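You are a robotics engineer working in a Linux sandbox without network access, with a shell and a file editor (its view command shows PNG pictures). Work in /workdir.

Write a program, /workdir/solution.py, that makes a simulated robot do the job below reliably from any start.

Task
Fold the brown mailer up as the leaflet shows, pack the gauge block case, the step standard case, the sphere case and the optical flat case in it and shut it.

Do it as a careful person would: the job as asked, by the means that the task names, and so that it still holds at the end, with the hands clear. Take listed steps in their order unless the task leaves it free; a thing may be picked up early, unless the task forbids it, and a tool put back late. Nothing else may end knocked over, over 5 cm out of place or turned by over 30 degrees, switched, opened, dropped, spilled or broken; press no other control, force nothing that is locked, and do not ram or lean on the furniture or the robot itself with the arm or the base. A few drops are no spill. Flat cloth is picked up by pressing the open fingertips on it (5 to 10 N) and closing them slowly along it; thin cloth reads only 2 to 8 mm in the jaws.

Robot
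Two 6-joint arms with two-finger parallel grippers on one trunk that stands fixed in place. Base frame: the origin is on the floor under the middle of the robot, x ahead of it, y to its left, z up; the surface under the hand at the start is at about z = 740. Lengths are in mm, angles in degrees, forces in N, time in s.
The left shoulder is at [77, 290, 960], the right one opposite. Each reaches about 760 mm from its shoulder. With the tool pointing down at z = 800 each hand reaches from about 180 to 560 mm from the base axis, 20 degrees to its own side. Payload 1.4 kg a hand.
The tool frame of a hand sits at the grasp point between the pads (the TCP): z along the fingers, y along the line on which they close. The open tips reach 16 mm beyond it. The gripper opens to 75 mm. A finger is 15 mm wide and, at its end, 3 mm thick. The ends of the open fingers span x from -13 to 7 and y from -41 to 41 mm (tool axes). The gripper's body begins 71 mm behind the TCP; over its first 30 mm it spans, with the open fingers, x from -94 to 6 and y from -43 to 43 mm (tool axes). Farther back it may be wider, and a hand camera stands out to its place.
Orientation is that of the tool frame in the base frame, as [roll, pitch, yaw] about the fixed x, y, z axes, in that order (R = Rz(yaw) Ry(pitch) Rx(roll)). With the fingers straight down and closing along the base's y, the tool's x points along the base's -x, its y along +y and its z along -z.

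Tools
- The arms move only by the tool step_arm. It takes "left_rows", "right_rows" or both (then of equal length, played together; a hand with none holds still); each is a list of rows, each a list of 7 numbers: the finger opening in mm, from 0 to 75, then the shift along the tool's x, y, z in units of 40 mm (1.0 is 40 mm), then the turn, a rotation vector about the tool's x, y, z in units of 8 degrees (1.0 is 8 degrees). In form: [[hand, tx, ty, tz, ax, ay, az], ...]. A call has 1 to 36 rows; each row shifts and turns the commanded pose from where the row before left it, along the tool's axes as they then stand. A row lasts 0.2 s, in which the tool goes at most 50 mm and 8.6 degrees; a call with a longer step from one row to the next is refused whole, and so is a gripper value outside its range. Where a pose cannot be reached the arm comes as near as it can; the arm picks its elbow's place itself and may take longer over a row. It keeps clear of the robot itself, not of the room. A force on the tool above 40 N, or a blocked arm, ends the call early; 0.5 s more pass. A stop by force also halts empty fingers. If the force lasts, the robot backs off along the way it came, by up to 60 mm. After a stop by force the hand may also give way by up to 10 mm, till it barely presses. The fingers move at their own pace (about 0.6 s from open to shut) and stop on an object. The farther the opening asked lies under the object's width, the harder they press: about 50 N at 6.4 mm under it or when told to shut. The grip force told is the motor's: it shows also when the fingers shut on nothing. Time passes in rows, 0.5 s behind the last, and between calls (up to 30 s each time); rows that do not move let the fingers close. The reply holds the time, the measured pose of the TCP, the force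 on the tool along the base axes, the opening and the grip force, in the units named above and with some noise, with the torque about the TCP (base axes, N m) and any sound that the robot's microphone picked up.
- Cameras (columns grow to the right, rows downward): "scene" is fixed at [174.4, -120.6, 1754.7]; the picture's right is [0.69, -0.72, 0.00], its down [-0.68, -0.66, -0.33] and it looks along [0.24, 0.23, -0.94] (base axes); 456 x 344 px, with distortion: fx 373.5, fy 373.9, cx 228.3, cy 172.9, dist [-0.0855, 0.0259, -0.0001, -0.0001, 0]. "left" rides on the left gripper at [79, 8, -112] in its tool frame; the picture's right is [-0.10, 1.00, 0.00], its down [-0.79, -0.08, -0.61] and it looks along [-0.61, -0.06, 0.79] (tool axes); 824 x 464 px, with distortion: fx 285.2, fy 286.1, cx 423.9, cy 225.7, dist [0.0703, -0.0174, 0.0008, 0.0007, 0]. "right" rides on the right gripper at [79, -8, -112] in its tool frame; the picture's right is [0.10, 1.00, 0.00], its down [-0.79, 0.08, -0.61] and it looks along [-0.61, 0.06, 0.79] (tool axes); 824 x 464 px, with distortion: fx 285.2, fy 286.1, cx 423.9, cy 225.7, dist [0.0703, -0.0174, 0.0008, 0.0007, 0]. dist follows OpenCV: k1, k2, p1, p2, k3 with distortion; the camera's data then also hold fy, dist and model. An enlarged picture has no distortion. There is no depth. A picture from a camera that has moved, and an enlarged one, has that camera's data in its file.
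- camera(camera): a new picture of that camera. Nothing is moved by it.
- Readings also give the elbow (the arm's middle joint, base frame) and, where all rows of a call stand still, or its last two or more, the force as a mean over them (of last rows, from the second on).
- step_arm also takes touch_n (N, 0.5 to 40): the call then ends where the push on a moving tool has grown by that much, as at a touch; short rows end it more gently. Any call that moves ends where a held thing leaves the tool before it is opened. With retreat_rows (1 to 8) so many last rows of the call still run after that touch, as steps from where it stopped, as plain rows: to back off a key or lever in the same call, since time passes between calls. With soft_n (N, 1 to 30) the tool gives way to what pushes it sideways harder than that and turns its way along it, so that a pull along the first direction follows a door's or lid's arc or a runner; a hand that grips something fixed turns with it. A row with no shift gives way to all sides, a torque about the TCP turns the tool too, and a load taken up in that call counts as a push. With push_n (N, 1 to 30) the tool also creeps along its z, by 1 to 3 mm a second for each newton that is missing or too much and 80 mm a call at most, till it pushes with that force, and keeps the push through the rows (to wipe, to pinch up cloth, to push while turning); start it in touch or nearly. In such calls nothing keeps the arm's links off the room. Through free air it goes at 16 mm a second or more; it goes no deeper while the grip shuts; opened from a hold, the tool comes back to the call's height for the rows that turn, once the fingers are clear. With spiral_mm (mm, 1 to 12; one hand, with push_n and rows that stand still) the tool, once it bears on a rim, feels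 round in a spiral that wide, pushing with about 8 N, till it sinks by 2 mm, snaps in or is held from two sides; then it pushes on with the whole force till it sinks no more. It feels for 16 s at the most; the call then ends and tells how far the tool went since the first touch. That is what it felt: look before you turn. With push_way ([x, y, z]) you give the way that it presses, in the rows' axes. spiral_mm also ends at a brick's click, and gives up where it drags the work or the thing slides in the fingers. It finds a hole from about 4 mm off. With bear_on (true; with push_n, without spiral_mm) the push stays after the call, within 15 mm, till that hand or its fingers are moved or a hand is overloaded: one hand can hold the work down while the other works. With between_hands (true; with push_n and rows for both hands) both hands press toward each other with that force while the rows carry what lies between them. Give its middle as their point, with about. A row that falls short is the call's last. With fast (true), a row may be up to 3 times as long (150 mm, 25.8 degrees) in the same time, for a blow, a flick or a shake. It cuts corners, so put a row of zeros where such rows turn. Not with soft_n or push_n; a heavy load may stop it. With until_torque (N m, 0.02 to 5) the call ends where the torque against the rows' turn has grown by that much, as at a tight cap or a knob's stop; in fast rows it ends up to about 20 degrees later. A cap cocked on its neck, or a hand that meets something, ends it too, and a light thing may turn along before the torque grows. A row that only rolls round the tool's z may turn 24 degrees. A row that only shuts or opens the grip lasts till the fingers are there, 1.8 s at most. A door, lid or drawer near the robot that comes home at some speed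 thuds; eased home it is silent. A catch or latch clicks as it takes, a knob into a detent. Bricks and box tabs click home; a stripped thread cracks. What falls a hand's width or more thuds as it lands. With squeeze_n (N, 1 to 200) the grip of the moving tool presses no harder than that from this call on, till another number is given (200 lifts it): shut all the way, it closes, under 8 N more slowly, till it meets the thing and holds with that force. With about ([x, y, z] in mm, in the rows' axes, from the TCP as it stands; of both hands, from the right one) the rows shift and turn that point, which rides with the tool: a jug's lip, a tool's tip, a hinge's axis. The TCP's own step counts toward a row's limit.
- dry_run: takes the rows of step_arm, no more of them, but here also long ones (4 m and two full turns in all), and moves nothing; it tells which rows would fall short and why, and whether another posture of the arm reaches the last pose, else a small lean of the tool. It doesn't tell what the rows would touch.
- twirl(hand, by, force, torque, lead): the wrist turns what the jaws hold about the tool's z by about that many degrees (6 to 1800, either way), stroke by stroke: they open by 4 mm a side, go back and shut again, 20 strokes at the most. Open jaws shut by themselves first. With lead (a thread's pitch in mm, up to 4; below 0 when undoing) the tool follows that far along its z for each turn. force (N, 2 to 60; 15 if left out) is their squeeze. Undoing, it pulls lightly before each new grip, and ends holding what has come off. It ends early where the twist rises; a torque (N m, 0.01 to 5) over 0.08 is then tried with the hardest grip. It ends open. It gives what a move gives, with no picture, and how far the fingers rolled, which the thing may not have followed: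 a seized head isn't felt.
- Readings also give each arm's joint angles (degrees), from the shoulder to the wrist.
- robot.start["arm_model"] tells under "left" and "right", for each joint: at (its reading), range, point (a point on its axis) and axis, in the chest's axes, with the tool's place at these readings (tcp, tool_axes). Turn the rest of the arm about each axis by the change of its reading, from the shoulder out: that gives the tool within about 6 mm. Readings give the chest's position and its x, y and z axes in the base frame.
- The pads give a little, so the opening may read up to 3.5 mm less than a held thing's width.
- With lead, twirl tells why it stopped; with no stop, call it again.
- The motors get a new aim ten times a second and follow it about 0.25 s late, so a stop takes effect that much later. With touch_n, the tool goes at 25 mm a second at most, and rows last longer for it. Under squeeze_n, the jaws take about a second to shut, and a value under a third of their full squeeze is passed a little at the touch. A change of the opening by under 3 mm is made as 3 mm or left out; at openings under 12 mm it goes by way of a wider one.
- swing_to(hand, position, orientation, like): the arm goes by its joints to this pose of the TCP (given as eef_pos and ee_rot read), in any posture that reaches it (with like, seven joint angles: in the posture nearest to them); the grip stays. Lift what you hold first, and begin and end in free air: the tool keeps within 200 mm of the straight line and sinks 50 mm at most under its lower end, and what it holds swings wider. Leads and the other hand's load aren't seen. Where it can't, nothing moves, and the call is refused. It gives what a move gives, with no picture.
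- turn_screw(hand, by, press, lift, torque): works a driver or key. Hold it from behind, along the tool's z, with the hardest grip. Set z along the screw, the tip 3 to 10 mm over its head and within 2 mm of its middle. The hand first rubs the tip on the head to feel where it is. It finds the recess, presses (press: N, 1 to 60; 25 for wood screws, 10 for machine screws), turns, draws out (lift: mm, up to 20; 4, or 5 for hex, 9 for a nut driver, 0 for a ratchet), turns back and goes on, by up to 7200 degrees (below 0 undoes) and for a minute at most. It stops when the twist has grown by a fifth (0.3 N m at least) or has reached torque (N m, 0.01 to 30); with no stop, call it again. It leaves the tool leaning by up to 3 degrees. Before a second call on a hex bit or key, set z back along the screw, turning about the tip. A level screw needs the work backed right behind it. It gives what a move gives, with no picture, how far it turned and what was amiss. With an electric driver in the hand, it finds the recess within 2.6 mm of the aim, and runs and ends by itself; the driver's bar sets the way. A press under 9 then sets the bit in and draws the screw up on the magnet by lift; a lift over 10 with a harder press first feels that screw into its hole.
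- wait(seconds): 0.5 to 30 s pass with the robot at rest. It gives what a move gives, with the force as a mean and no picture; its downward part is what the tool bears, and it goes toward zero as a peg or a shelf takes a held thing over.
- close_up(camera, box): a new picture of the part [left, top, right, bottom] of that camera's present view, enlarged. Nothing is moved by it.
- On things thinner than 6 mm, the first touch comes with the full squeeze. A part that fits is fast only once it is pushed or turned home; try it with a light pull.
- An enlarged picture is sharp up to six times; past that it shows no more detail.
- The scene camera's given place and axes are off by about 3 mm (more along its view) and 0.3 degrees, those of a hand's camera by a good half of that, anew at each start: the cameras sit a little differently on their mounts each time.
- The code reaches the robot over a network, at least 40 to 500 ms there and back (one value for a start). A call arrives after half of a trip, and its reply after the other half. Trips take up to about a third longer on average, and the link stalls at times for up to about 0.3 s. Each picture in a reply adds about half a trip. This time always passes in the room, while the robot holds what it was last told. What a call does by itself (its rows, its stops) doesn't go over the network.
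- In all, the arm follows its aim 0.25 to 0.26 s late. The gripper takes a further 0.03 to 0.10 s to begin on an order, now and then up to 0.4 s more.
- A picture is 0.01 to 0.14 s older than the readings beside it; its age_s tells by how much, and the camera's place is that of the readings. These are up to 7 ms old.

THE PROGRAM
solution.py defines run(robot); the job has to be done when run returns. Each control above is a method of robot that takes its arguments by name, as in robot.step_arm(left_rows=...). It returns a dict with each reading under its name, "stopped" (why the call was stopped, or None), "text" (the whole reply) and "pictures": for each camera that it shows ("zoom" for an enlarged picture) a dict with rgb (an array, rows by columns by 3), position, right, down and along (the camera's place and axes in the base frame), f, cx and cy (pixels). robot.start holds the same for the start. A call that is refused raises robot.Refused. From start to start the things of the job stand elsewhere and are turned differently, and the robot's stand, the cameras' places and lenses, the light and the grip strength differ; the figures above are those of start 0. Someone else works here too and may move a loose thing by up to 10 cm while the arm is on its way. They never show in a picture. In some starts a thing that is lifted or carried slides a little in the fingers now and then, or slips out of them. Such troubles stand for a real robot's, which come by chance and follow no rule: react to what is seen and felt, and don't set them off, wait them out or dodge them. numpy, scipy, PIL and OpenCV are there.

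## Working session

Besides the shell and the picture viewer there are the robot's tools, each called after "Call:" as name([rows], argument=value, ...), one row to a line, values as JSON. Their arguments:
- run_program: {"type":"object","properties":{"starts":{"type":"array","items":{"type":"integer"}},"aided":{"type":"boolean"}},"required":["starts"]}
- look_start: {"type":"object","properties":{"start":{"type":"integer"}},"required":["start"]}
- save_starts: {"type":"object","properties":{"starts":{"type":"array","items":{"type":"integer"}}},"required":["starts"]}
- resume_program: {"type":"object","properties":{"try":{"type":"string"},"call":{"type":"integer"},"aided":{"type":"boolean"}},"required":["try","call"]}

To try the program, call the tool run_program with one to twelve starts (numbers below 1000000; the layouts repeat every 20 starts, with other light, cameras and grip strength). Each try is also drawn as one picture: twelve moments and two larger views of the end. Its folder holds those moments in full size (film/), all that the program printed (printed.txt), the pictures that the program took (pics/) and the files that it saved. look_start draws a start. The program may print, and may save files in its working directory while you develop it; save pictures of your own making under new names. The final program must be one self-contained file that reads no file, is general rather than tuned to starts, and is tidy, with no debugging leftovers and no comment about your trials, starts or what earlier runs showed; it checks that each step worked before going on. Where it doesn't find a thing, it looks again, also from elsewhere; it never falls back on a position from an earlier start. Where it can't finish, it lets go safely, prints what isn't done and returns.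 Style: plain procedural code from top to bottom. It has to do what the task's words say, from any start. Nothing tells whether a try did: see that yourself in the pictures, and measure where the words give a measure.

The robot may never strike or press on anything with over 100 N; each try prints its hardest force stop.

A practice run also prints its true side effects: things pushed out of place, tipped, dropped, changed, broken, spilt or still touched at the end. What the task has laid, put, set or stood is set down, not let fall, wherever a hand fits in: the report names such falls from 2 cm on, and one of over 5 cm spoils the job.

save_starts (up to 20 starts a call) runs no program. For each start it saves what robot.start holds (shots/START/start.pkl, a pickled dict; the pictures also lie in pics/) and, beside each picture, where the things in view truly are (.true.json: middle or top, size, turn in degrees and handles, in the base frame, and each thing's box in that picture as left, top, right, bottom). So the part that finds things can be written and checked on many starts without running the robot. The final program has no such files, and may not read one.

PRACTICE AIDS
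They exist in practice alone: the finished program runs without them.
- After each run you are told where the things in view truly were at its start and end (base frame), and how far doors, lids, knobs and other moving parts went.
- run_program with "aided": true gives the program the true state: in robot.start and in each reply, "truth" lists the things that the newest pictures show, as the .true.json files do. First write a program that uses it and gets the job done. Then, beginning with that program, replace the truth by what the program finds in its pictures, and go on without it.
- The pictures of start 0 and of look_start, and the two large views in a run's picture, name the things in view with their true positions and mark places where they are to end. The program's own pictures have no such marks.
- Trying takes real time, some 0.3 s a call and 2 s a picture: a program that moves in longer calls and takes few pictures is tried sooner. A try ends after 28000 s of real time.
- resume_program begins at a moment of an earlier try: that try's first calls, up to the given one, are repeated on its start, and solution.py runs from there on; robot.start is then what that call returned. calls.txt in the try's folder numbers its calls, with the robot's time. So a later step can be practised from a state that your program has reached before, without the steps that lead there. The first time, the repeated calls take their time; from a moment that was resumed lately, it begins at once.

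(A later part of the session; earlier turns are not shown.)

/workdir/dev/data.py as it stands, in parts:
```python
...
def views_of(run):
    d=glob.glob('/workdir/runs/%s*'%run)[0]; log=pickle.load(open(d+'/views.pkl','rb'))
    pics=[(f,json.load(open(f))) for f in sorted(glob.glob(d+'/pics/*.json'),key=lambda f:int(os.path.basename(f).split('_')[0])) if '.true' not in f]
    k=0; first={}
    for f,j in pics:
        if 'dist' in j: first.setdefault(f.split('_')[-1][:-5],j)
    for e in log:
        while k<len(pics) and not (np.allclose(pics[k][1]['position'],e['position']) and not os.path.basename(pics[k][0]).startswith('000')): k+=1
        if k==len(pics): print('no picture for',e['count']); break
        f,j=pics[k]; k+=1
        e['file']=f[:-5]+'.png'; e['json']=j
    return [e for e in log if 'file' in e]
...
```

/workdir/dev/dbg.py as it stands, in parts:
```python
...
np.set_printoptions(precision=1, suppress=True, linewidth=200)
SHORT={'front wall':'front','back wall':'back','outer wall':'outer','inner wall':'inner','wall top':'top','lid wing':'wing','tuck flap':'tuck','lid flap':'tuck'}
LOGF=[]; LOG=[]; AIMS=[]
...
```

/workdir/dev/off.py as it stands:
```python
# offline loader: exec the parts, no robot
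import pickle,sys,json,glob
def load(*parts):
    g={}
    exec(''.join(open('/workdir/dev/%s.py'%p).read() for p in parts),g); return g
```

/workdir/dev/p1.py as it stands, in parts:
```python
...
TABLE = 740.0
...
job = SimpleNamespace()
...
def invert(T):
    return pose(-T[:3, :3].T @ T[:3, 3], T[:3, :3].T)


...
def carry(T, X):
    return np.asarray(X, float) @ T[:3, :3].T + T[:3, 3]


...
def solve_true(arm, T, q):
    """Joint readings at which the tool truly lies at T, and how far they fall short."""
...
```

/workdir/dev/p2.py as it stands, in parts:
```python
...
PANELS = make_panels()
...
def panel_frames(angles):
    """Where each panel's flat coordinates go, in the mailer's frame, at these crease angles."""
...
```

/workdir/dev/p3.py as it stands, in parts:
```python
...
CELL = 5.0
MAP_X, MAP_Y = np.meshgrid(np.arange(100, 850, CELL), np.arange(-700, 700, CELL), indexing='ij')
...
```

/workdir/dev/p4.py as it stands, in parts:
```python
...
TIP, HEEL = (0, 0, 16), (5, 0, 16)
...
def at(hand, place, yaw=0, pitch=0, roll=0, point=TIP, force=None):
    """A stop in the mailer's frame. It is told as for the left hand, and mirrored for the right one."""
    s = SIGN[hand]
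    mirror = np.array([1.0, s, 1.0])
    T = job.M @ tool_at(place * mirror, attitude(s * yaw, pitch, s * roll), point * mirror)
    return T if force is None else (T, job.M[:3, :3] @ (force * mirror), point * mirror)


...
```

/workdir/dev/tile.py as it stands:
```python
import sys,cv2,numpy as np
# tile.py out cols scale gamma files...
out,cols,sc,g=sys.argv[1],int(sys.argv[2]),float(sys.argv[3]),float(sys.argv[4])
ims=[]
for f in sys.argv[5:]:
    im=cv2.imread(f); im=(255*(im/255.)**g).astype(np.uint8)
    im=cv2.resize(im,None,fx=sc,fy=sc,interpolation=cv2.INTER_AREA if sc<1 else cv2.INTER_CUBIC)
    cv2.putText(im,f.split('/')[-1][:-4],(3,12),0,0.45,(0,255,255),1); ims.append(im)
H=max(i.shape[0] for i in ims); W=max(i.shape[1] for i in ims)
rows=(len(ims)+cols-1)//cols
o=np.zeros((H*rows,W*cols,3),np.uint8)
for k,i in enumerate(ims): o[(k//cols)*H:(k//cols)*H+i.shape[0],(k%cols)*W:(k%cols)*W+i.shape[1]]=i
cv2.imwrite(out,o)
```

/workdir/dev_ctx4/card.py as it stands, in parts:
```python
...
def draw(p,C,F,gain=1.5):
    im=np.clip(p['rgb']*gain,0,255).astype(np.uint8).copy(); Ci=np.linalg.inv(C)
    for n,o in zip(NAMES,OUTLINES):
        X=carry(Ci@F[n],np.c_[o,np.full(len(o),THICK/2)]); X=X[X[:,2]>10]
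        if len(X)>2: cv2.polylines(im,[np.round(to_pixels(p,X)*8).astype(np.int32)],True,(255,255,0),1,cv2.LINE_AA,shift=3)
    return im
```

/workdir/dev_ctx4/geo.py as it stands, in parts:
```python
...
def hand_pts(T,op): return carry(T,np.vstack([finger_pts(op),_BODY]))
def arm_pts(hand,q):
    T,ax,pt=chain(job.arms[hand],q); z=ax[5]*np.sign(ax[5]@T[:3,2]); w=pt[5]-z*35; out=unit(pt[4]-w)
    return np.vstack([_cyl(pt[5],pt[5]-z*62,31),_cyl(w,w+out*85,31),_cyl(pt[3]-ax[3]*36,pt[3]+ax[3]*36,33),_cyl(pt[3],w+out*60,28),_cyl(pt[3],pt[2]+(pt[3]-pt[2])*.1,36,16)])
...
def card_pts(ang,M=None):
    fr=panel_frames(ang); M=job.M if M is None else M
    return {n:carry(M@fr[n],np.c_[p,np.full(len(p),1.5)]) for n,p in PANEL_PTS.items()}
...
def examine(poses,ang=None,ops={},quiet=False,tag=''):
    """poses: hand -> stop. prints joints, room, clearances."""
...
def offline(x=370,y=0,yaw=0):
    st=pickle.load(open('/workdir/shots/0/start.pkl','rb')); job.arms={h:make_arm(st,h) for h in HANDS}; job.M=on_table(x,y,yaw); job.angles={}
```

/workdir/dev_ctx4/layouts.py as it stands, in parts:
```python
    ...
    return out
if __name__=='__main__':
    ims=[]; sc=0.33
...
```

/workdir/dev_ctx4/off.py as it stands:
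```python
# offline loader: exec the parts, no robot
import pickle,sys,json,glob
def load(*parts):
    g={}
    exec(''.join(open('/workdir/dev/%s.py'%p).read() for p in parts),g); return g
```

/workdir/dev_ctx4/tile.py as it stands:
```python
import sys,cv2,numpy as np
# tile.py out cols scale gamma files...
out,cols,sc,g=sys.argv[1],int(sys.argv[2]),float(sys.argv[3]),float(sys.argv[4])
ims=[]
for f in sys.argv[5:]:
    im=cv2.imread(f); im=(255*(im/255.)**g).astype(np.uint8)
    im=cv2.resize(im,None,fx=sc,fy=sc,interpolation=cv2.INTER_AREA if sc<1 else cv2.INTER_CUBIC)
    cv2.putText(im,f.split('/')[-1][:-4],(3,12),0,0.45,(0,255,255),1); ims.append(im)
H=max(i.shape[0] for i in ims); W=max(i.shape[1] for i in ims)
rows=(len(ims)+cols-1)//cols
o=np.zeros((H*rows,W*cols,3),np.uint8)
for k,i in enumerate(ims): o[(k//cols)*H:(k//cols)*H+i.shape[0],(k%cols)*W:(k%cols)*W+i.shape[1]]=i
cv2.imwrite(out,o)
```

View /workdir/runs/065_start0/film.png

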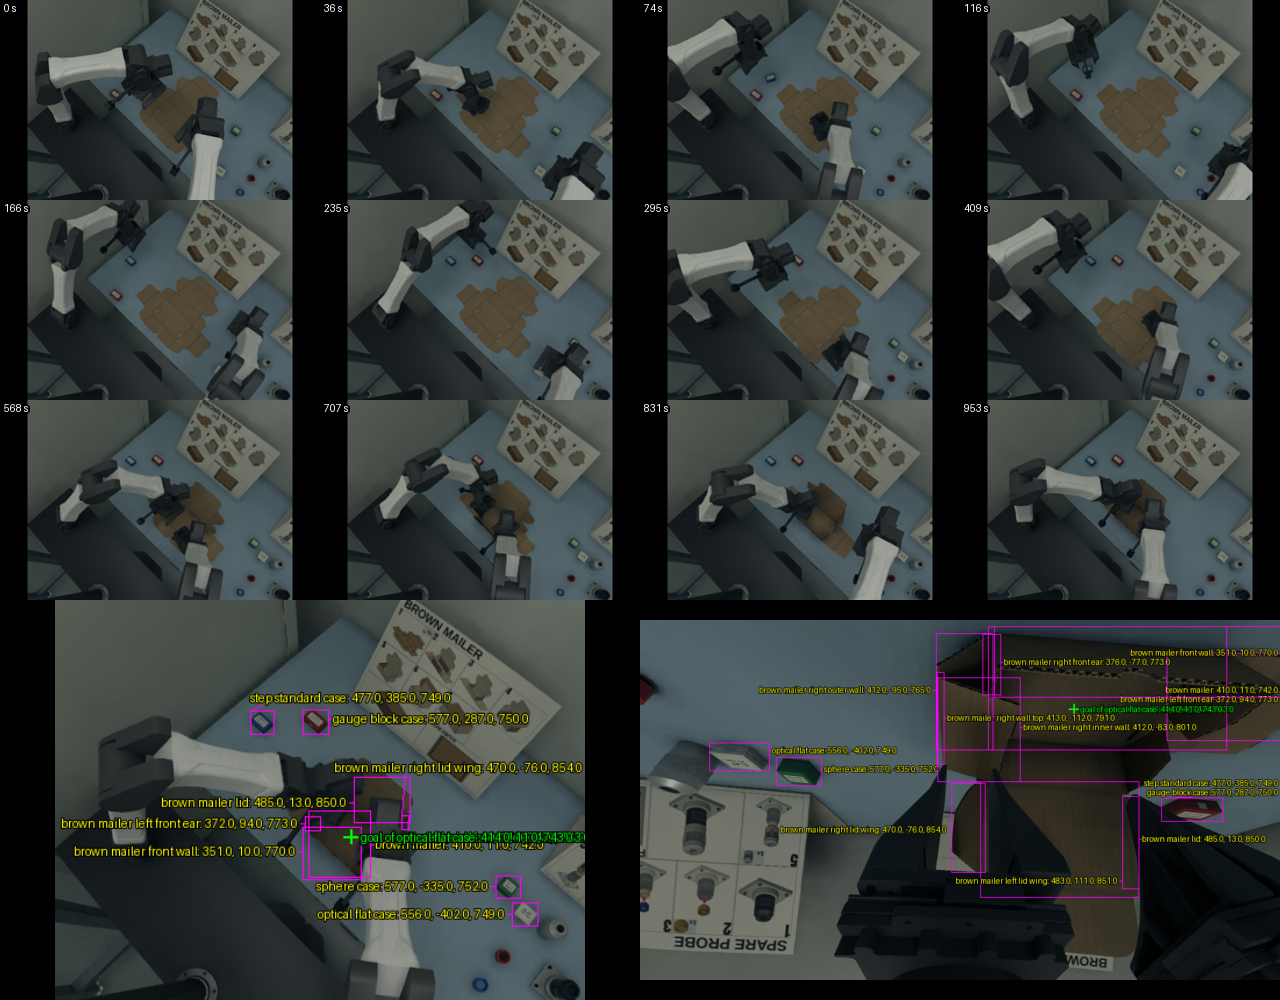

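```bash
cd /workdir; cut -c1-200 runs/065_start0/log.txt | tail -n +151; ls runs/065_start0 runs/065_start0/film | tr '\n' ' '
```

```text
#292 lift l(17,174,103) e(1,-4,0) F(-2,1,0) o70.4 
#293 survey l(-33,213,205) e(2,-3,1) F(2,-1,0) o0.0 r(-36,-216,206) e(-1,-0,1) F(0,0,0) o0.0 
#295 FIT (397.5,-32.8,-8.0) true(403,-34,-8) dis 0.002 back=75~0 Lbaear=-1~0[0] 0.3s
#296 hold l(-1,176,15) e(-1,-2,1) F(1,-1,-1) o70.4 
#298 hold l(2,179,4) e(2,1,1) F(-1,0,-2) o70.4 
#299 hold l(2,179,4) e(2,1,1) F(-0,-0,-10) o70.4 
#300 drag l(8,178,4) e(1,0,1) F(0,-1,-10) o70.4 M(427,-37,2,-2)
#301 lift l(4,177,103) e(3,-0,-0) F(0,-1,1) o70.4 M(429,-37,2,-2)
#302 survey l(-31,217,205) e(3,0,0) F(0,-0,0) o0.0 r(-36,-217,206) e(-1,-1,2) F(1,0,1) o0.0 
#304 FIT (422.2,-36.3,-1.6) true(429,-37,-2) dis 0.002 back=74~0 Lbaear=-0~0[0] 0.3s
#305 hold r(-75,-68,19) e(2,2,5) F(-0,0,0) o0.0 
#307 hold r(-78,-71,4) e(-1,-1,1) F(1,1,-7) o0.0 
#308 hold r(-76,-72,4) e(1,-2,1) F(3,0,-24) o0.0 
#309 pry l(-81,106,51) e(1,1,-0) F(-0,-0,-0) o74.6 
#310 GLANCE (2.2,-1.9,-0.0) True
#311 pry l(-81,103,16) e(1,-0,-0) F(-1,0,-1) o74.6 
#312 pry l(-75,139,1) e(2,-1,1) F(-0,0,-6) o74.6 
#313 pry l(-76,119,36) e(1,6,-4) F(0,-3,-3) o74.8 Lfrear=50
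#315 start_wall l(-74,149,63) e(3,-1,3) F(-1,1,0) o74.6 Lfrear=26
#316 grip_ear l(-77,176,5) e(2,1,2) F(1,-1,-2) o35.6 
#319 grip_ear l(-80,132,-3) e(-1,2,-2) F(-1,-1,0) o35.6 Lfrear=32
#320 grip_ear grip l 2.2 Lfrear=52
#321 lift r(-79,-68,102) e(0,-0,-1) F(-0,-1,2) o0.0 
#322 start_wall r(-41,-208,127) e(0,-3,-1) F(1,0,-1) o0.0 
#323 start_wall l(-43,79,4) e(7,-1,4) F(2,-0,-8) o2.2 M(431,-42,2,-3) front=60 Lfrear=50
#325 start_wall l(-45,78,2) e(5,-2,2) F(-2,-0,-3) o2.2 front=29 Lfrear=41
#326 let_go_ear l(-46,78,2) e(4,-2,2) F(0,-0,1) o2.2 
#327 let_go_ear grip l 30.1 Lfrear=28
#328 let_go_ear l(-34,176,94) e(2,0,-4) F(-2,0,-1) o30.1 
#329 survey l(-20,207,163) e(3,-0,-4) F(-1,0,-0) o0.0 r(-28,-216,201) e(1,1,-4) F(0,0,0) o0.0 
#331 FIT (425.0,-42.4,-2.2) true(431,-43,-2) dis 0.001 front=29~0 Lfrear=28~1[28] back=74~0 Lbaear=-0~0 0.6s
#332 swing_wall l(-33,174,95) e(3,-2,-2) F(1,-1,1) o0.0 r(-41,-205,127) e(1,-1,-2) F(-2,-0,-0) o0.0 
#333 grip_ear l(-86,122,9) e(-3,2,-4) F(0,0,-1) o36.1 
#337 grip_ear l(-84,75,4) e(-1,0,-2) F(-1,0,-0) o36.1 M(440,-58,2,1)
#338 grip_ear grip l 2.0 M(442,-60,4,1 t3) front=23 Lfrear=32
#339 swing_wall l(-36,78,5) e(14,-2,5) F(0,-1,-10) o2.2 back=73 M(450,-59,1,5) front=136 Lfrear=-2
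#341 swing_wall l(-43,79,5) e(7,-1,5) F(-1,0,-10) o1.8 M(436,-63,12,0 t5) front=90 Lfrear=2 Lout=3 Ltop=3
#342 let_go_ear l(-44,79,5) e(6,-1,5) F(-0,0,-1) o1.8 
#343 let_go_ear grip l 29.7 M(438,-63,1,1) front=81 Lfrear=5 Lout=1 Ltop=1
#344 let_go_ear l(-35,205,80) e(2,2,-3) F(1,-1,0) o29.7 
#345 survey l(-51,221,158) e(1,1,-2) F(0,-0,0) o0.0 r(-26,-217,202) e(0,0,-2) F(0,0,0) o0.0 
#347 FIT (433.2,-62.5,0.8) true(438,-63,1) dis 0.001 front=79~0 Lfrear=5~0[5] back=74~0 Lbaear=1~1 0.7s
===== 5 the ears call 347
#348 hold r(-1,-180,13) e(-1,-2,-1) F(-1,-0,-0) o70.2 
#350 hold r(2,-176,4) e(2,2,1) F(-0,0,-4) o70.2 
#351 hold r(2,-177,4) e(2,1,1) F(2,-0,-12) o70.2 
#352 drag r(-40,-119,6) e(11,-13,3) F(-2,3,-14) o70.0 back=75 M(423,-14,2,-8)
#353 lift r(-7,-167,101) e(1,0,-2) F(1,0,0) o70.2 M(423,-10,2,-9)
#354 survey l(-40,222,158) e(2,-0,-2) F(-1,1,0) o0.0 r(-33,-215,203) e(2,1,-1) F(1,-0,2) o0.0 
#356 FIT (417.1,-9.8,-9.1) true(423,-10,-9) dis 0.001 front=82~0 Lfrear=5~2[6] back=74~0 Lbaear=-0~1 0.4s
#357 hold r(-1,-177,13) e(-1,1,-1) F(0,1,0) o70.4 
#358 hold r(-0,-177,4) e(-0,1,1) F(0,-0,-5) o70.2 
#359 hold r(0,-177,4) e(0,1,1) F(2,0,-12) o70.2 
#360 drag r(3,-170,4) e(3,-2,1) F(0,2,-10) o70.2 M(405,-3,2,-2)
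#361 lift r(-0,-175,101) e(-0,1,-2) F(1,-0,1) o70.4 
#362 survey l(-41,224,157) e(1,2,-3) F(-1,-0,-1) o0.0 r(-34,-214,203) e(1,2,-1) F(1,0,-0) o0.0 
#364 FIT (400.4,-2.8,-2.3) true(405,-3,-2) dis 0.001 front=80~0 Lfrear=5~1[6] back=75~0 Lbaear=1~1 0.4s
#365 hold r(-15,-32,13) e(-1,1,-1) F(-1,-0,-0) o0.0 
#366 hold r(-14,-31,4) e(0,2,1) F(1,0,-4) o0.0 
#367 hold r(-12,-33,5) e(2,0,2) F(-1,-1,-15) o0.0 
#368 fold_ears l(-35,205,83) e(2,2,1) F(0,0,-1) o0.0 
#369 fold_ear l(-59,99,-6) e(-1,3,0) F(-1,-1,1) o0.0 
#370 fold_ear l(-39,59,18) e(-1,3,-1) F(-0,-1,-0) o0.0 front=74 Lfrear=156
#372 fold_ear l(-25,103,25) e(0,1,-2) F(-0,-0,0) o0.0 Lfrear=94
#373 fold_ear l(-27,156,96) e(-2,4,-1) F(-0,-0,0) o0.0 
#374 fold_ear l(75,124,29) e(-0,3,-1) F(-2,-0,0) o0.0 
#375 fold_ear l(38,56,19) e(1,0,0) F(-0,0,-1) o0.0 back=73 Lbaear=145
#377 fold_ear l(23,102,27) e(-2,-0,0) F(1,-0,-1) o0.0 Lbaear=87
#378 fold_ear l(26,151,95) e(1,-1,-3) F(0,-0,-0) o0.0 
#379 lift r(-14,-33,101) e(-0,0,-2) F(1,1,0) o0.0 
#380 survey l(-38,215,203) e(0,2,-2) F(1,-0,0) o0.0 r(-27,-217,201) e(-1,1,-3) F(1,-0,0) o0.0 
#382 FIT (400.3,-2.4,-2.3) true(406,-3,-2) dis 0.002 front=74~0 back=72~0 Lfrear=86~4[94] Lbaear=89~1[87] 0.6s
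#383 hold l(-14,36,16) e(-5,2,-0) F(0,-1,-0) o0.0 
#387 hold l(-14,34,3) e(0,1,0) F(2,-2,-5) o0.0 
#388 hold l(-14,34,4) e(0,1,1) F(0,-0,-16) o0.0 
#389 fold_ears r(-41,-201,127) e(0,3,-1) F(-2,-1,-0) o0.0 
#390 fold_ear r(-76,-124,25) e(-2,-0,-1) F(0,-0,2) o0.0 
#391 fold_ear r(-39,-56,18) e(-2,0,-1) F(1,1,0) o0.0 Rfrear=155
#393 fold_ear r(-25,-100,26) e(-0,3,-2) F(-2,-0,1) o0.0 Rfrear=93
#394 fold_ear r(-25,-152,94) e(-1,0,-3) F(-1,-0,-0) o0.0 
#395 fold_ear r(75,-120,27) e(-0,1,-3) F(-2,-1,1) o0.0 
#396 fold_ear r(43,-57,22) e(5,-1,4) F(0,1,-0) o0.0 back=74 M(414,4,1,3) Rbaear=128 Rwin=56
#398 fold_ear r(25,-102,28) e(1,1,1) F(1,-1,-1) o0.0 Rbaear=76
#399 fold_ear r(22,-151,96) e(-2,1,-2) F(-2,-0,1) o0.0 
#400 fold_ears r(-40,-200,129) e(0,0,-1) F(-1,0,-0) o0.0 
#401 nudge_back r(111,-49,182) e(-1,1,-1) F(-2,1,-0) o75.0 
#402 nudge_back r(4,-52,182) e(19,-2,-1) F(-3,-1,2) o75.0 back=92 M(411,1,1,0) lid=6 tuck=-2
#403 nudge_back r(32,-170,199) e(2,0,-1) F(2,-1,0) o75.0 back=82 lid=1
#404 fold_ears r(-38,-200,130) e(2,0,-0) F(-2,0,0) o75.0 
#405 nudge_front r(-93,-54,35) e(-3,1,-3) F(0,-0,-1) o0.0 
#406 nudge_front r(-56,-51,39) e(5,4,1) F(1,-0,1) o0.0 front=88
#407 nudge_front r(-96,-55,108) e(-1,0,-2) F(0,1,1) o0.0 front=82
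#408 lift l(-11,34,102) e(3,1,-1) F(0,0,1) o0.0 
#409 survey l(-41,216,204) e(3,1,-1) F(-0,0,0) o0.0 r(-22,-216,203) e(-1,0,-2) F(2,-0,1) o0.0 
#411 FIT (406.6,1.8,0.3) true(411,1,0) dis 0.031 front=80~0 back=83~0 Lfrear=85~4[93] Lbaear=89~1[87] Rfrear=88~4[93] Rbaear=83~3[76] 0.7s
===== 6 the right side wall call 411
#412 hold l(-13,34,11) e(1,1,-3) F(0,1,-1) o0.0 
#414 hold l(-15,34,4) e(-1,1,1) F(1,-1,-3) o0.0 
#415 hold l(-15,34,5) e(-1,1,2) F(-0,-2,-19) o0.0 
#416 pry r(-4,-180,53) e(2,-0,0) F(2,-1,-1) o74.4 
#417 GLANCE (0.3,1.1,-0.2) True
#418 pry r(-3,-177,17) e(2,1,-1) F(1,0,-1) o74.4 
#421 pry r(-9,-214,2) e(-1,0,2) F(0,-2,-5) o74.4 
#422 pry r(-12,-176,55) e(-4,-26,-3) F(1,6,-6) o74.8 Rinn=38 Rtop=26
#424 crease_side r(-13,-214,13) e(-1,1,1) F(1,-1,-1) o74.4 Rinn=18 Rtop=8
#425 crease_side r(-24,-159,72) e(-2,0,0) F(1,1,2) o44.4 Rinn=28 Rout=28 Rtop=17
#426 crease_side r(-22,-137,37) e(-0,-10,-3) F(-0,2,0) o44.4 Rinn=26 Rout=15 Rtop=14
#427 crease_side r(-23,-134,38) e(-1,-7,-2) F(2,4,-3) o2.9 Rinn=6 Rout=40 Rtop=13
#428 crease_side r(-23,-100,59) e(-1,-2,4) F(0,4,-1) o2.4 back=75 Rbaear=86 Rinn=4 Rout=78 Rtop=7
#430 crease_side r(-21,-143,24) e(1,-0,3) F(-0,-0,-3) o2.9 Rbaear=76 Rinn=11 Rout=21 Rtop=67
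#431 crease_side r(-21,-145,14) e(1,0,10) F(1,2,-10) o2.4 Rinn=13 Rout=10 Rtop=88
#433 crease_side r(-19,-134,113) e(-1,1,-2) F(2,-0,1) o25.3 Rinn=16 Rtop=52
#434 roll_side r(-21,-90,80) e(-3,0,2) F(0,-1,-0) o55.2 Rinn=20 Rout=52 Rtop=70
#435 roll_side r(-21,-112,43) e(-3,4,3) F(1,1,-1) o50.4 back=73 Rbaear=79 Rout=62 Rtop=74
#436 roll_side r(-21,-98,48) e(-3,2,2) F(-0,2,-2) o42.5 Rbaear=86 Rinn=18 Rout=81 Rtop=60
#437 roll_side r(-21,-89,49) e(-3,0,3) F(1,3,-3) o34.5 Rbaear=100 Rfrear=102 Rinn=17 Rout=92 Rtop=53
#438 roll_side r(-19,-88,43) e(-1,2,6) F(4,6,-7) o31.0 Rbaear=106 Rfrear=119 Rinn=30 Rout=94 Rtop=62
#439 roll_side r(-17,-87,47) e(1,3,19) F(7,10,-21) o28.8 Rbaear=108 Rfrear=127 Rinn=42 Rtop=60
STOPPED 440 stopped in row 6 (right hand): the held thing left the tool; the commanded pose is now the measured one
#440 roll_side r(-13,-74,62) e(0,0,0) F(-2,1,-1) o24.4 M(413,2,1,0) Rbaear=104 Rfrear=109 Rinn=40 Rtop=63
#441 lock_side r(10,-62,60) e(28,23,45) F(7,4,-22) o6.8 M(431,26,1,5) front=80 Rbaear=97 Rfrear=98 Rinn=96 Rout=92 Rtop=47
#442 lock_side r(10,-62,59) e(28,23,44) F(4,3,-15) o6.6 back=75 Rinn=100
#443 lock_side r(11,-62,60) e(29,23,45) F(5,3,-20) o6.6 Rfrear=96 Rinn=102 Rtop=45
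#444 lock_side r(11,-61,60) e(29,23,45) F(6,2,-20) o8.1 Rfrear=98 Rinn=94 Rtop=49
#445 lock_side r(9,-64,54) e(27,21,39) F(8,4,-35) o8.8 Rinn=89 Rtop=53
#446 lock_side r(11,-60,59) e(29,24,44) F(6,2,-20) o8.8 back=76
#447 lock_side r(11,-61,59) e(29,23,44) F(8,5,-24) o7.3 Rbaear=95 Rfrear=95 Rinn=102 Rtop=50
#448 lock_side r(11,-61,58) e(29,23,43) F(4,3,-12) o7.0 Rinn=106
#449 lock_side r(12,-62,59) e(30,23,44) F(6,4,-21) o6.8 Rbaear=93 Rfrear=93 Rinn=109 Rtop=48
#450 lock_side r(12,-61,59) e(30,24,44) F(5,2,-19) o7.7 back=78 Rinn=105
STOPPED 451 stopped in row 10 (right hand): the force on the tool passed its limit at 42 N (the readings are from after the stop); the commanded pose is now the measured one
#451 lock_side r(18,-60,63) e(0,0,0) F(-0,-1,-2) o7.9 M(433,30,1,5) front=78 Rbaear=89 Rfrear=89 Rinn=102 Rout=89 Rtop=53
#452 lock_side r(14,-61,59) e(32,23,44) F(5,-0,-18) o7.9 
#453 lock_side r(14,-61,59) e(32,23,44) F(4,1,-19) o6.8 Rinn=110 Rtop=51
#454 lock_side r(13,-61,58) e(31,24,43) F(4,1,-12) o6.6 Rinn=111
#455 lock_side r(14,-61,59) e(32,23,44) F(4,1,-19) o6.6 Rinn=113
#456 lock_side r(14,-61,59) e(32,23,44) F(4,1,-18) o7.3 Rinn=110
STOPPED 457 stopped in row 11 (right hand): the force on the tool passed its limit at 42 N (the readings are from after the stop); the commanded pose is now the measured one
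#457 lock_side r(19,-59,63) e(0,0,0) F(-0,-0,-1) o7.3 
#458 lock_side r(15,-61,59) e(33,24,44) F(4,-1,-19) o7.3 
#459 lock_side grip r 30.4 Rbaear=86 Rfrear=86 Rinn=64 Rout=76
#460 lift r(-24,-89,107) e(-6,-4,-8) F(-0,-0,1) o30.4 M(410,11,2,1) Rout=53 Rtop=48
#461 lift l(-6,33,108) e(-0,-0,1) F(-0,1,0) o0.0 Rbaear=78
runs/065_start0: aims.pkl calls.txt ck_164.pkl ck_175.pkl ck_183.pkl ck_192.pkl ck_239.pkl ck_271.pkl ck_287.pkl ck_295.pkl ck_304.pkl ck_331.pkl ck_347.pkl ck_356.pkl ck_364.pkl ck_382.pkl ck_411.pkl ck_50.pkl film film.png log.txt pics printed.txt solution.py views.pkl  runs/065_start0/film: 00_0s.png 01_36s.png 02_74s.png 03_116s.png 04_166s.png 05_235s.png 06_295s.png 07_409s.png 08_568s.png 09_707s.png 10_831s.png 11_953s.png 
```

```bash
cd /workdir
cat > dev/replay.py <<'E'
# replay.py RUN first last "angles dict" : clearances of the planned poses
import sys; sys.path.insert(0,'/workdir/dev')
from off import *
import re
G=load(*['p%d'%i for i in range(1,8)],'geo'); globals().update(G)
def replay(run,first,last,ang,every=2,pic=None):
    d=glob.glob('/workdir/runs/%s*'%run)[0]
    cks=sorted(int(re.findall(r'ck_(\d+)',f)[0]) for f in glob.glob(d+'/ck_*.pkl'))
    vars(job).update(pickle.load(open(d+'/ck_%d.pkl'%max(c for c in cks if c<first),'rb'))[1])
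    A=[a for a in pickle.load(open(d+'/aims.pkl','rb')) if first-1<=a[0]<last]
    ang={**job.angles,**ang}; ims=[]
    for k,(c,tag,left,T,grip) in enumerate(A[::every]):
        h='left' if left else 'right'
        r=examine({h:T},ang,{h:grip},tag='%d %s'%(c+1,carry(invert(job.M)@T,TIP).round()))
        if pic and k in pic: ims.append(draw(r,ang))
    if ims: cv2.imwrite('/workdir/pics/t.png',np.vstack(ims))
if __name__=='__main__':
    replay(sys.argv[1],int(sys.argv[2]),int(sys.argv[3]),eval(sys.argv[4]),int(sys.argv[5]) if len(sys.argv)>5 else 2,eval(sys.argv[6]) if len(sys.argv)>6 else None)
E
python3 dev/replay.py 065 395 396 "{}" 3 | cut -c1-190; python3 dev/tile.py pics/t2.png 3 1.3 0.7 runs/065_start0/film/0[0457]*.png runs/065_start0/film/08*.png runs/065_start0/film/11*.png
```

```text
395 [  -1. -161.  100.] r q[3, 31, 103, 51, 37, -76] room 35 off 7/5 tab 97 x 350 {} |
395 [  56. -169.   84.] r q[1, 48, 78, 65, 37, -76] room 23 off 7/5 tab 81 x 411 {} |
395 [  75. -136.   34.] r q[3, 62, 67, 66, 31, -78] room 22 off 9/6 tab 14 x 435 {} |
396 [  56. -124.   31.] r q[5, 53, 85, 47, 31, -74] room 29 off 8/5 tab 13 x 411 {'right back ear': 1, 'right wing': 10} |
396 [  35. -115.   30.] r q[8, 38, 115, 10, 34, -70] room 32 off 5/5 tab 15 x 369 {} |
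396 [ 24. -97.  26.] r q[13, 34, 123, -2, 42, -65] room 40 off 4/5 tab 21 x 348 {} |
396 [ 27. -67.  21.] r q[21, 34, 126, -14, 52, -60] room 49 off 6/5 tab 24 x 337 {} |
```

View /workdir/pics/t2.png

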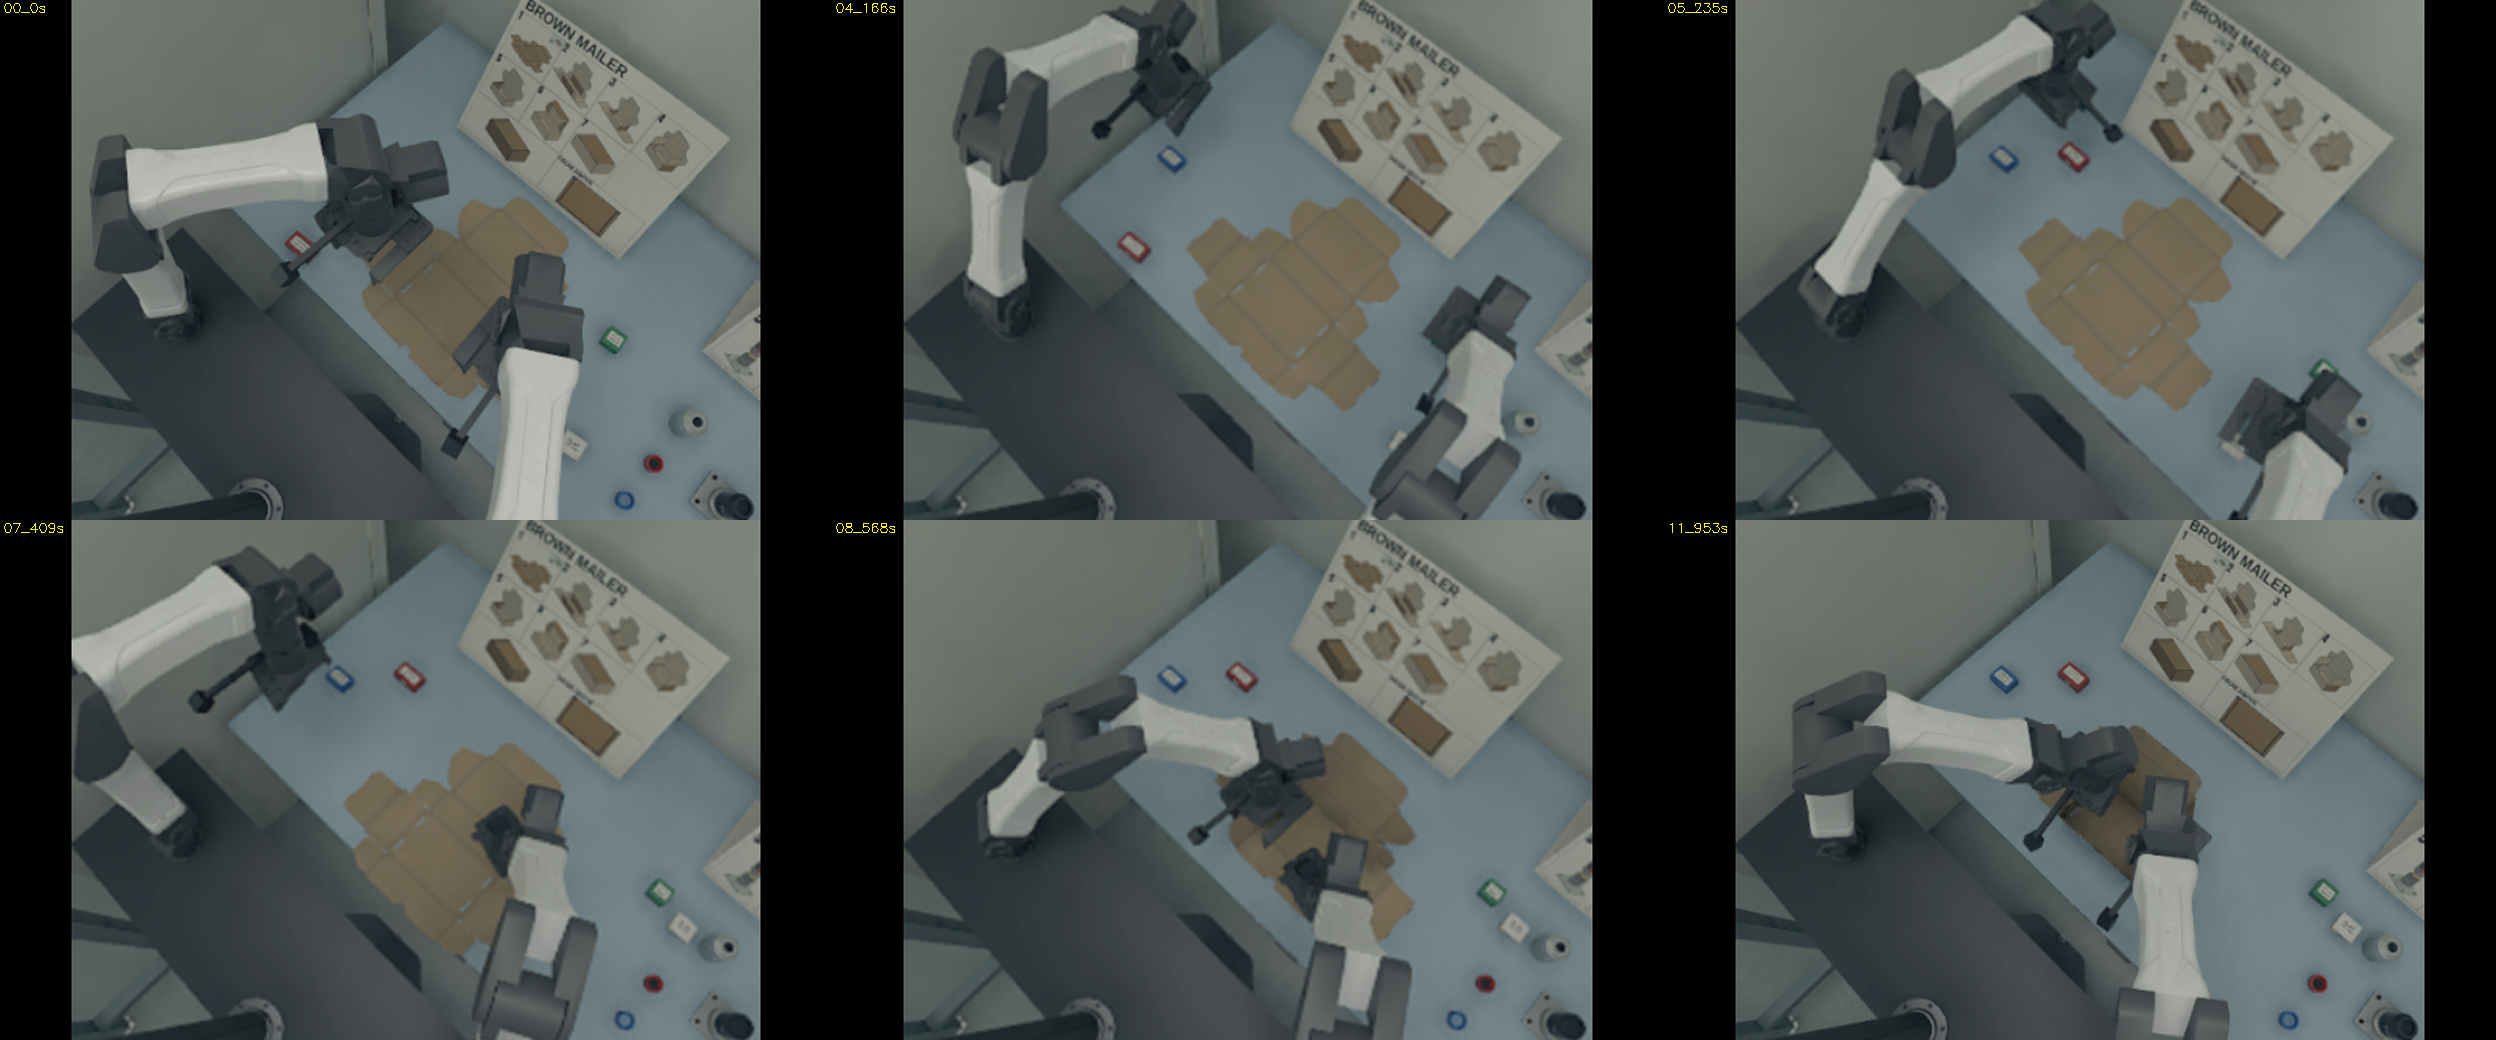

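```bash
cd /workdir; cat > dev/sweep.py <<'E'
import sys; sys.path.insert(0,'/workdir/dev')
from replay import *
def sweep(run,tags,rel=False):
    d=glob.glob('/workdir/runs/%s*'%run)[0]
    cks=sorted(int(re.findall(r'ck_(\d+)',f)[0]) for f in glob.glob(d+'/ck_*.pkl'))
    vars(job).update(pickle.load(open(d+'/ck_%d.pkl'%cks[-1],'rb'))[1])
    low=np.full(MAP_X.shape,300.0)
    for c,tag,left,T,grip in pickle.load(open(d+'/aims.pkl','rb')):
        if any(t in tag for t in tags) and T[2,3]<TABLE+220:
            h='left' if left else 'right'
            P=np.vstack([hand_pts(T,grip),arm_pts(h,solve_true(job.arms[h],T,Q0)[0])])
            i=((P[:,0]-100)/CELL).round().astype(int).clip(0,149); j=((P[:,1]+700)/CELL).round().astype(int).clip(0,279)
            np.minimum.at(low,(i,j),P[:,2]-TABLE)
    return cv2.erode(low.astype(np.float32),np.ones((3,3)))
def paint(low):
    im=np.full((*low.shape,3),255,np.uint8)
    for h,c in ((120,(230,230,230)),(90,(200,255,200)),(60,(255,200,150)),(40,(0,200,255)),(28,(0,0,255))): im[low<h]=c
    im=cv2.resize(im[::-1,::-1],None,fx=3,fy=3,interpolation=0)
    for x in range(200,801,100): cv2.line(im,(0,int((847.5-x)*.6)),(840,int((847.5-x)*.6)),(120,120,120)); cv2.putText(im,str(x),(0,int((847.5-x)*.6)),0,.4,(0,0,0))
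    for y in range(-600,601,100): cv2.line(im,(int((697.5-y)*.6),0),(int((697.5-y)*.6),450),(120,120,120)); cv2.putText(im,str(y),(int((697.5-y)*.6),10),0,.4,(0,0,0))
    return im[60:,60:-60]
if __name__=='__main__':
    cv2.imwrite('pics/t.png',np.hstack([paint(sweep(sys.argv[1],t)) for t in (['back wall','front wall'],['ears','side wall','wings','lid'])]))
E
python3 dev/sweep.py 065
```

```text
(no output)
```

View /workdir/pics/t.png

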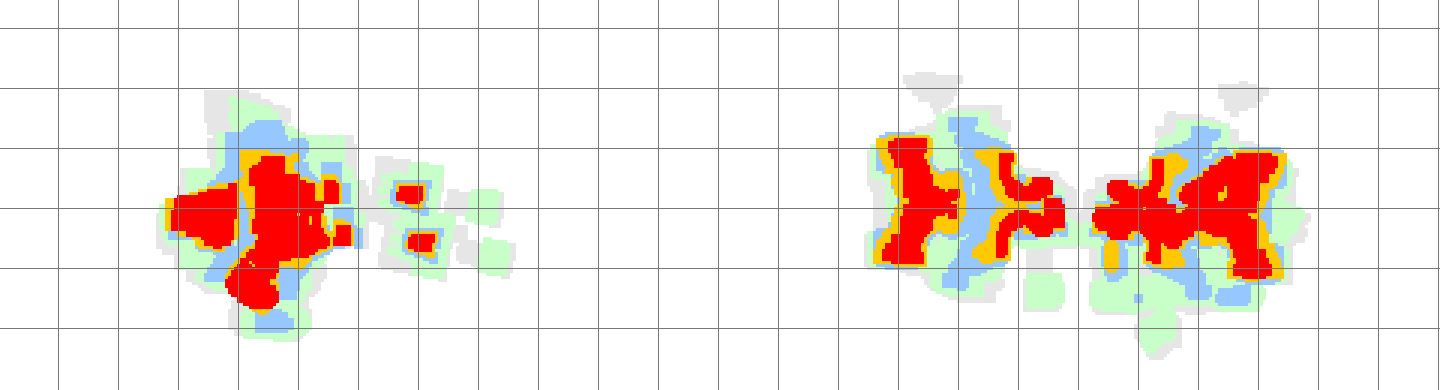

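View /workdir/pics/layouts.png

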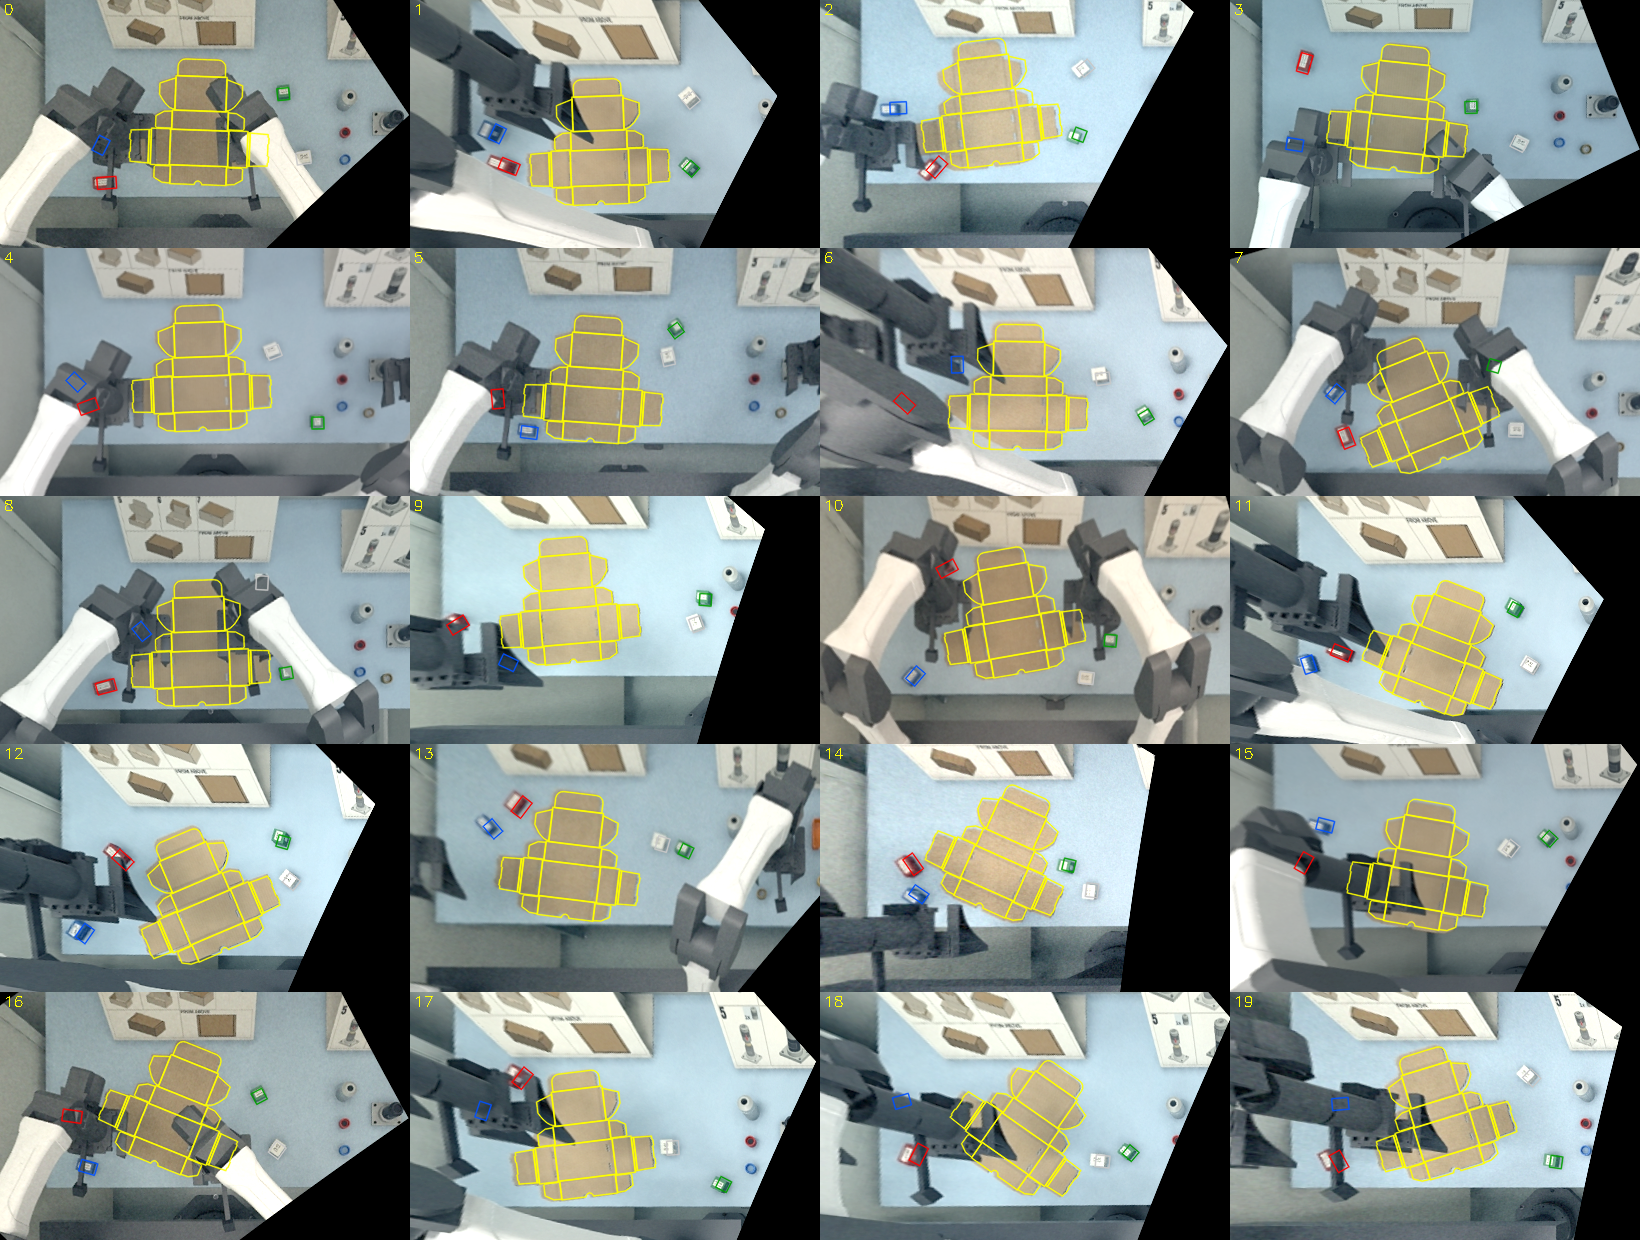

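```bash
cd /workdir; python3 dev/replay.py 065 337 337 "{}" 1 | cut -c1-190; cat > dev/t1.py <<'E'
import sys; sys.path.insert(0,'/workdir/dev')
from replay import *
offline(390,0,0)
def behind(hand,wall,ear,P,R,lean=80):
    out=PANELS[wall][2][0]
    frame=panel_frames({wall:lean,f'left {wall} ear':ear})[f'left {wall} ear']
    radius,height,pitch,roll=[np.interp(ear,(0,45,90,160),v) for v in ((40,38,35,34),(31,26,18,14),P,R)]
    return at(hand,carry(frame,(out*(54+height),85+radius,-3.5)),-90,pitch,out*roll)
for P,R in (((56,56,50,45),(-20,5,12,22)),((56,52,48,45),(22,22,22,22)),((50,46,45,45),(30,30,26,22))):
  print(P,R)
  for ear in (-30,-15,0,11,22,33,45,67,90):
    out=[]
    for back in (70,76,84):
        T=behind('right','back',ear,P,R); ang={'back':back,'front':75,'right back ear':max(ear,0),'right front ear':90}
        H=hand_pts(T,0); C=card_pts(ang); out.append('%.0f/%.0f'%(gap(H,C['right wing'])-1.5,gap(H,C['right back ear'])-1.5))
    r=examine({'right':T},quiet=True)['right']; print(' ',ear,*out,'room %.0f tab %.0f'%(r['room'],r['table']), 'cam',(H[-300:,2].min()-740).round())
E
python3 dev/t1.py
```

```text
337 [-77. 147.  35.] l q[18, 22, 149, -16, 49, -118] room -20 off 8/9 tab 30 x 236 {} |
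337 [-77. 143.  31.] l q[19, 23, 149, -17, 50, -118] room -18 off 7/8 tab 26 x 235 {} |
337 [-77. 135.  31.] l q[21, 23, 149, -19, 50, -118] room -12 off 6/7 tab 26 x 235 {} |
337 [-77. 127.  31.] l q[22, 24, 148, -20, 51, -118] room -7 off 5/5 tab 26 x 235 {} |
337 [-77. 119.  31.] l q[24, 24, 148, -21, 52, -118] room -2 off 5/3 tab 26 x 234 {} |
337 [-77. 111.  31.] l q[26, 25, 148, -23, 53, -117] room 1 off 5/3 tab 26 x 234 {} |
337 [-77. 105.  32.] l q[27, 25, 147, -23, 53, -116] room 2 off 5/3 tab 27 x 234 {'left front ear': 11} |
337 [-77. 105.  32.] l q[27, 25, 147, -23, 53, -116] room 2 off 5/3 tab 27 x 234 {'left front ear': 11} |Traceback (most recent call last):
  File "/workdir/dev/t1.py", line 3, in <module>
    offline(390,0,0)
    ~~~~~~~^^^^^^^^^
  File "<string>", line 1541, in offline
NameError: name 'pickle' is not defined. Did you forget to import 'pickle'?
```

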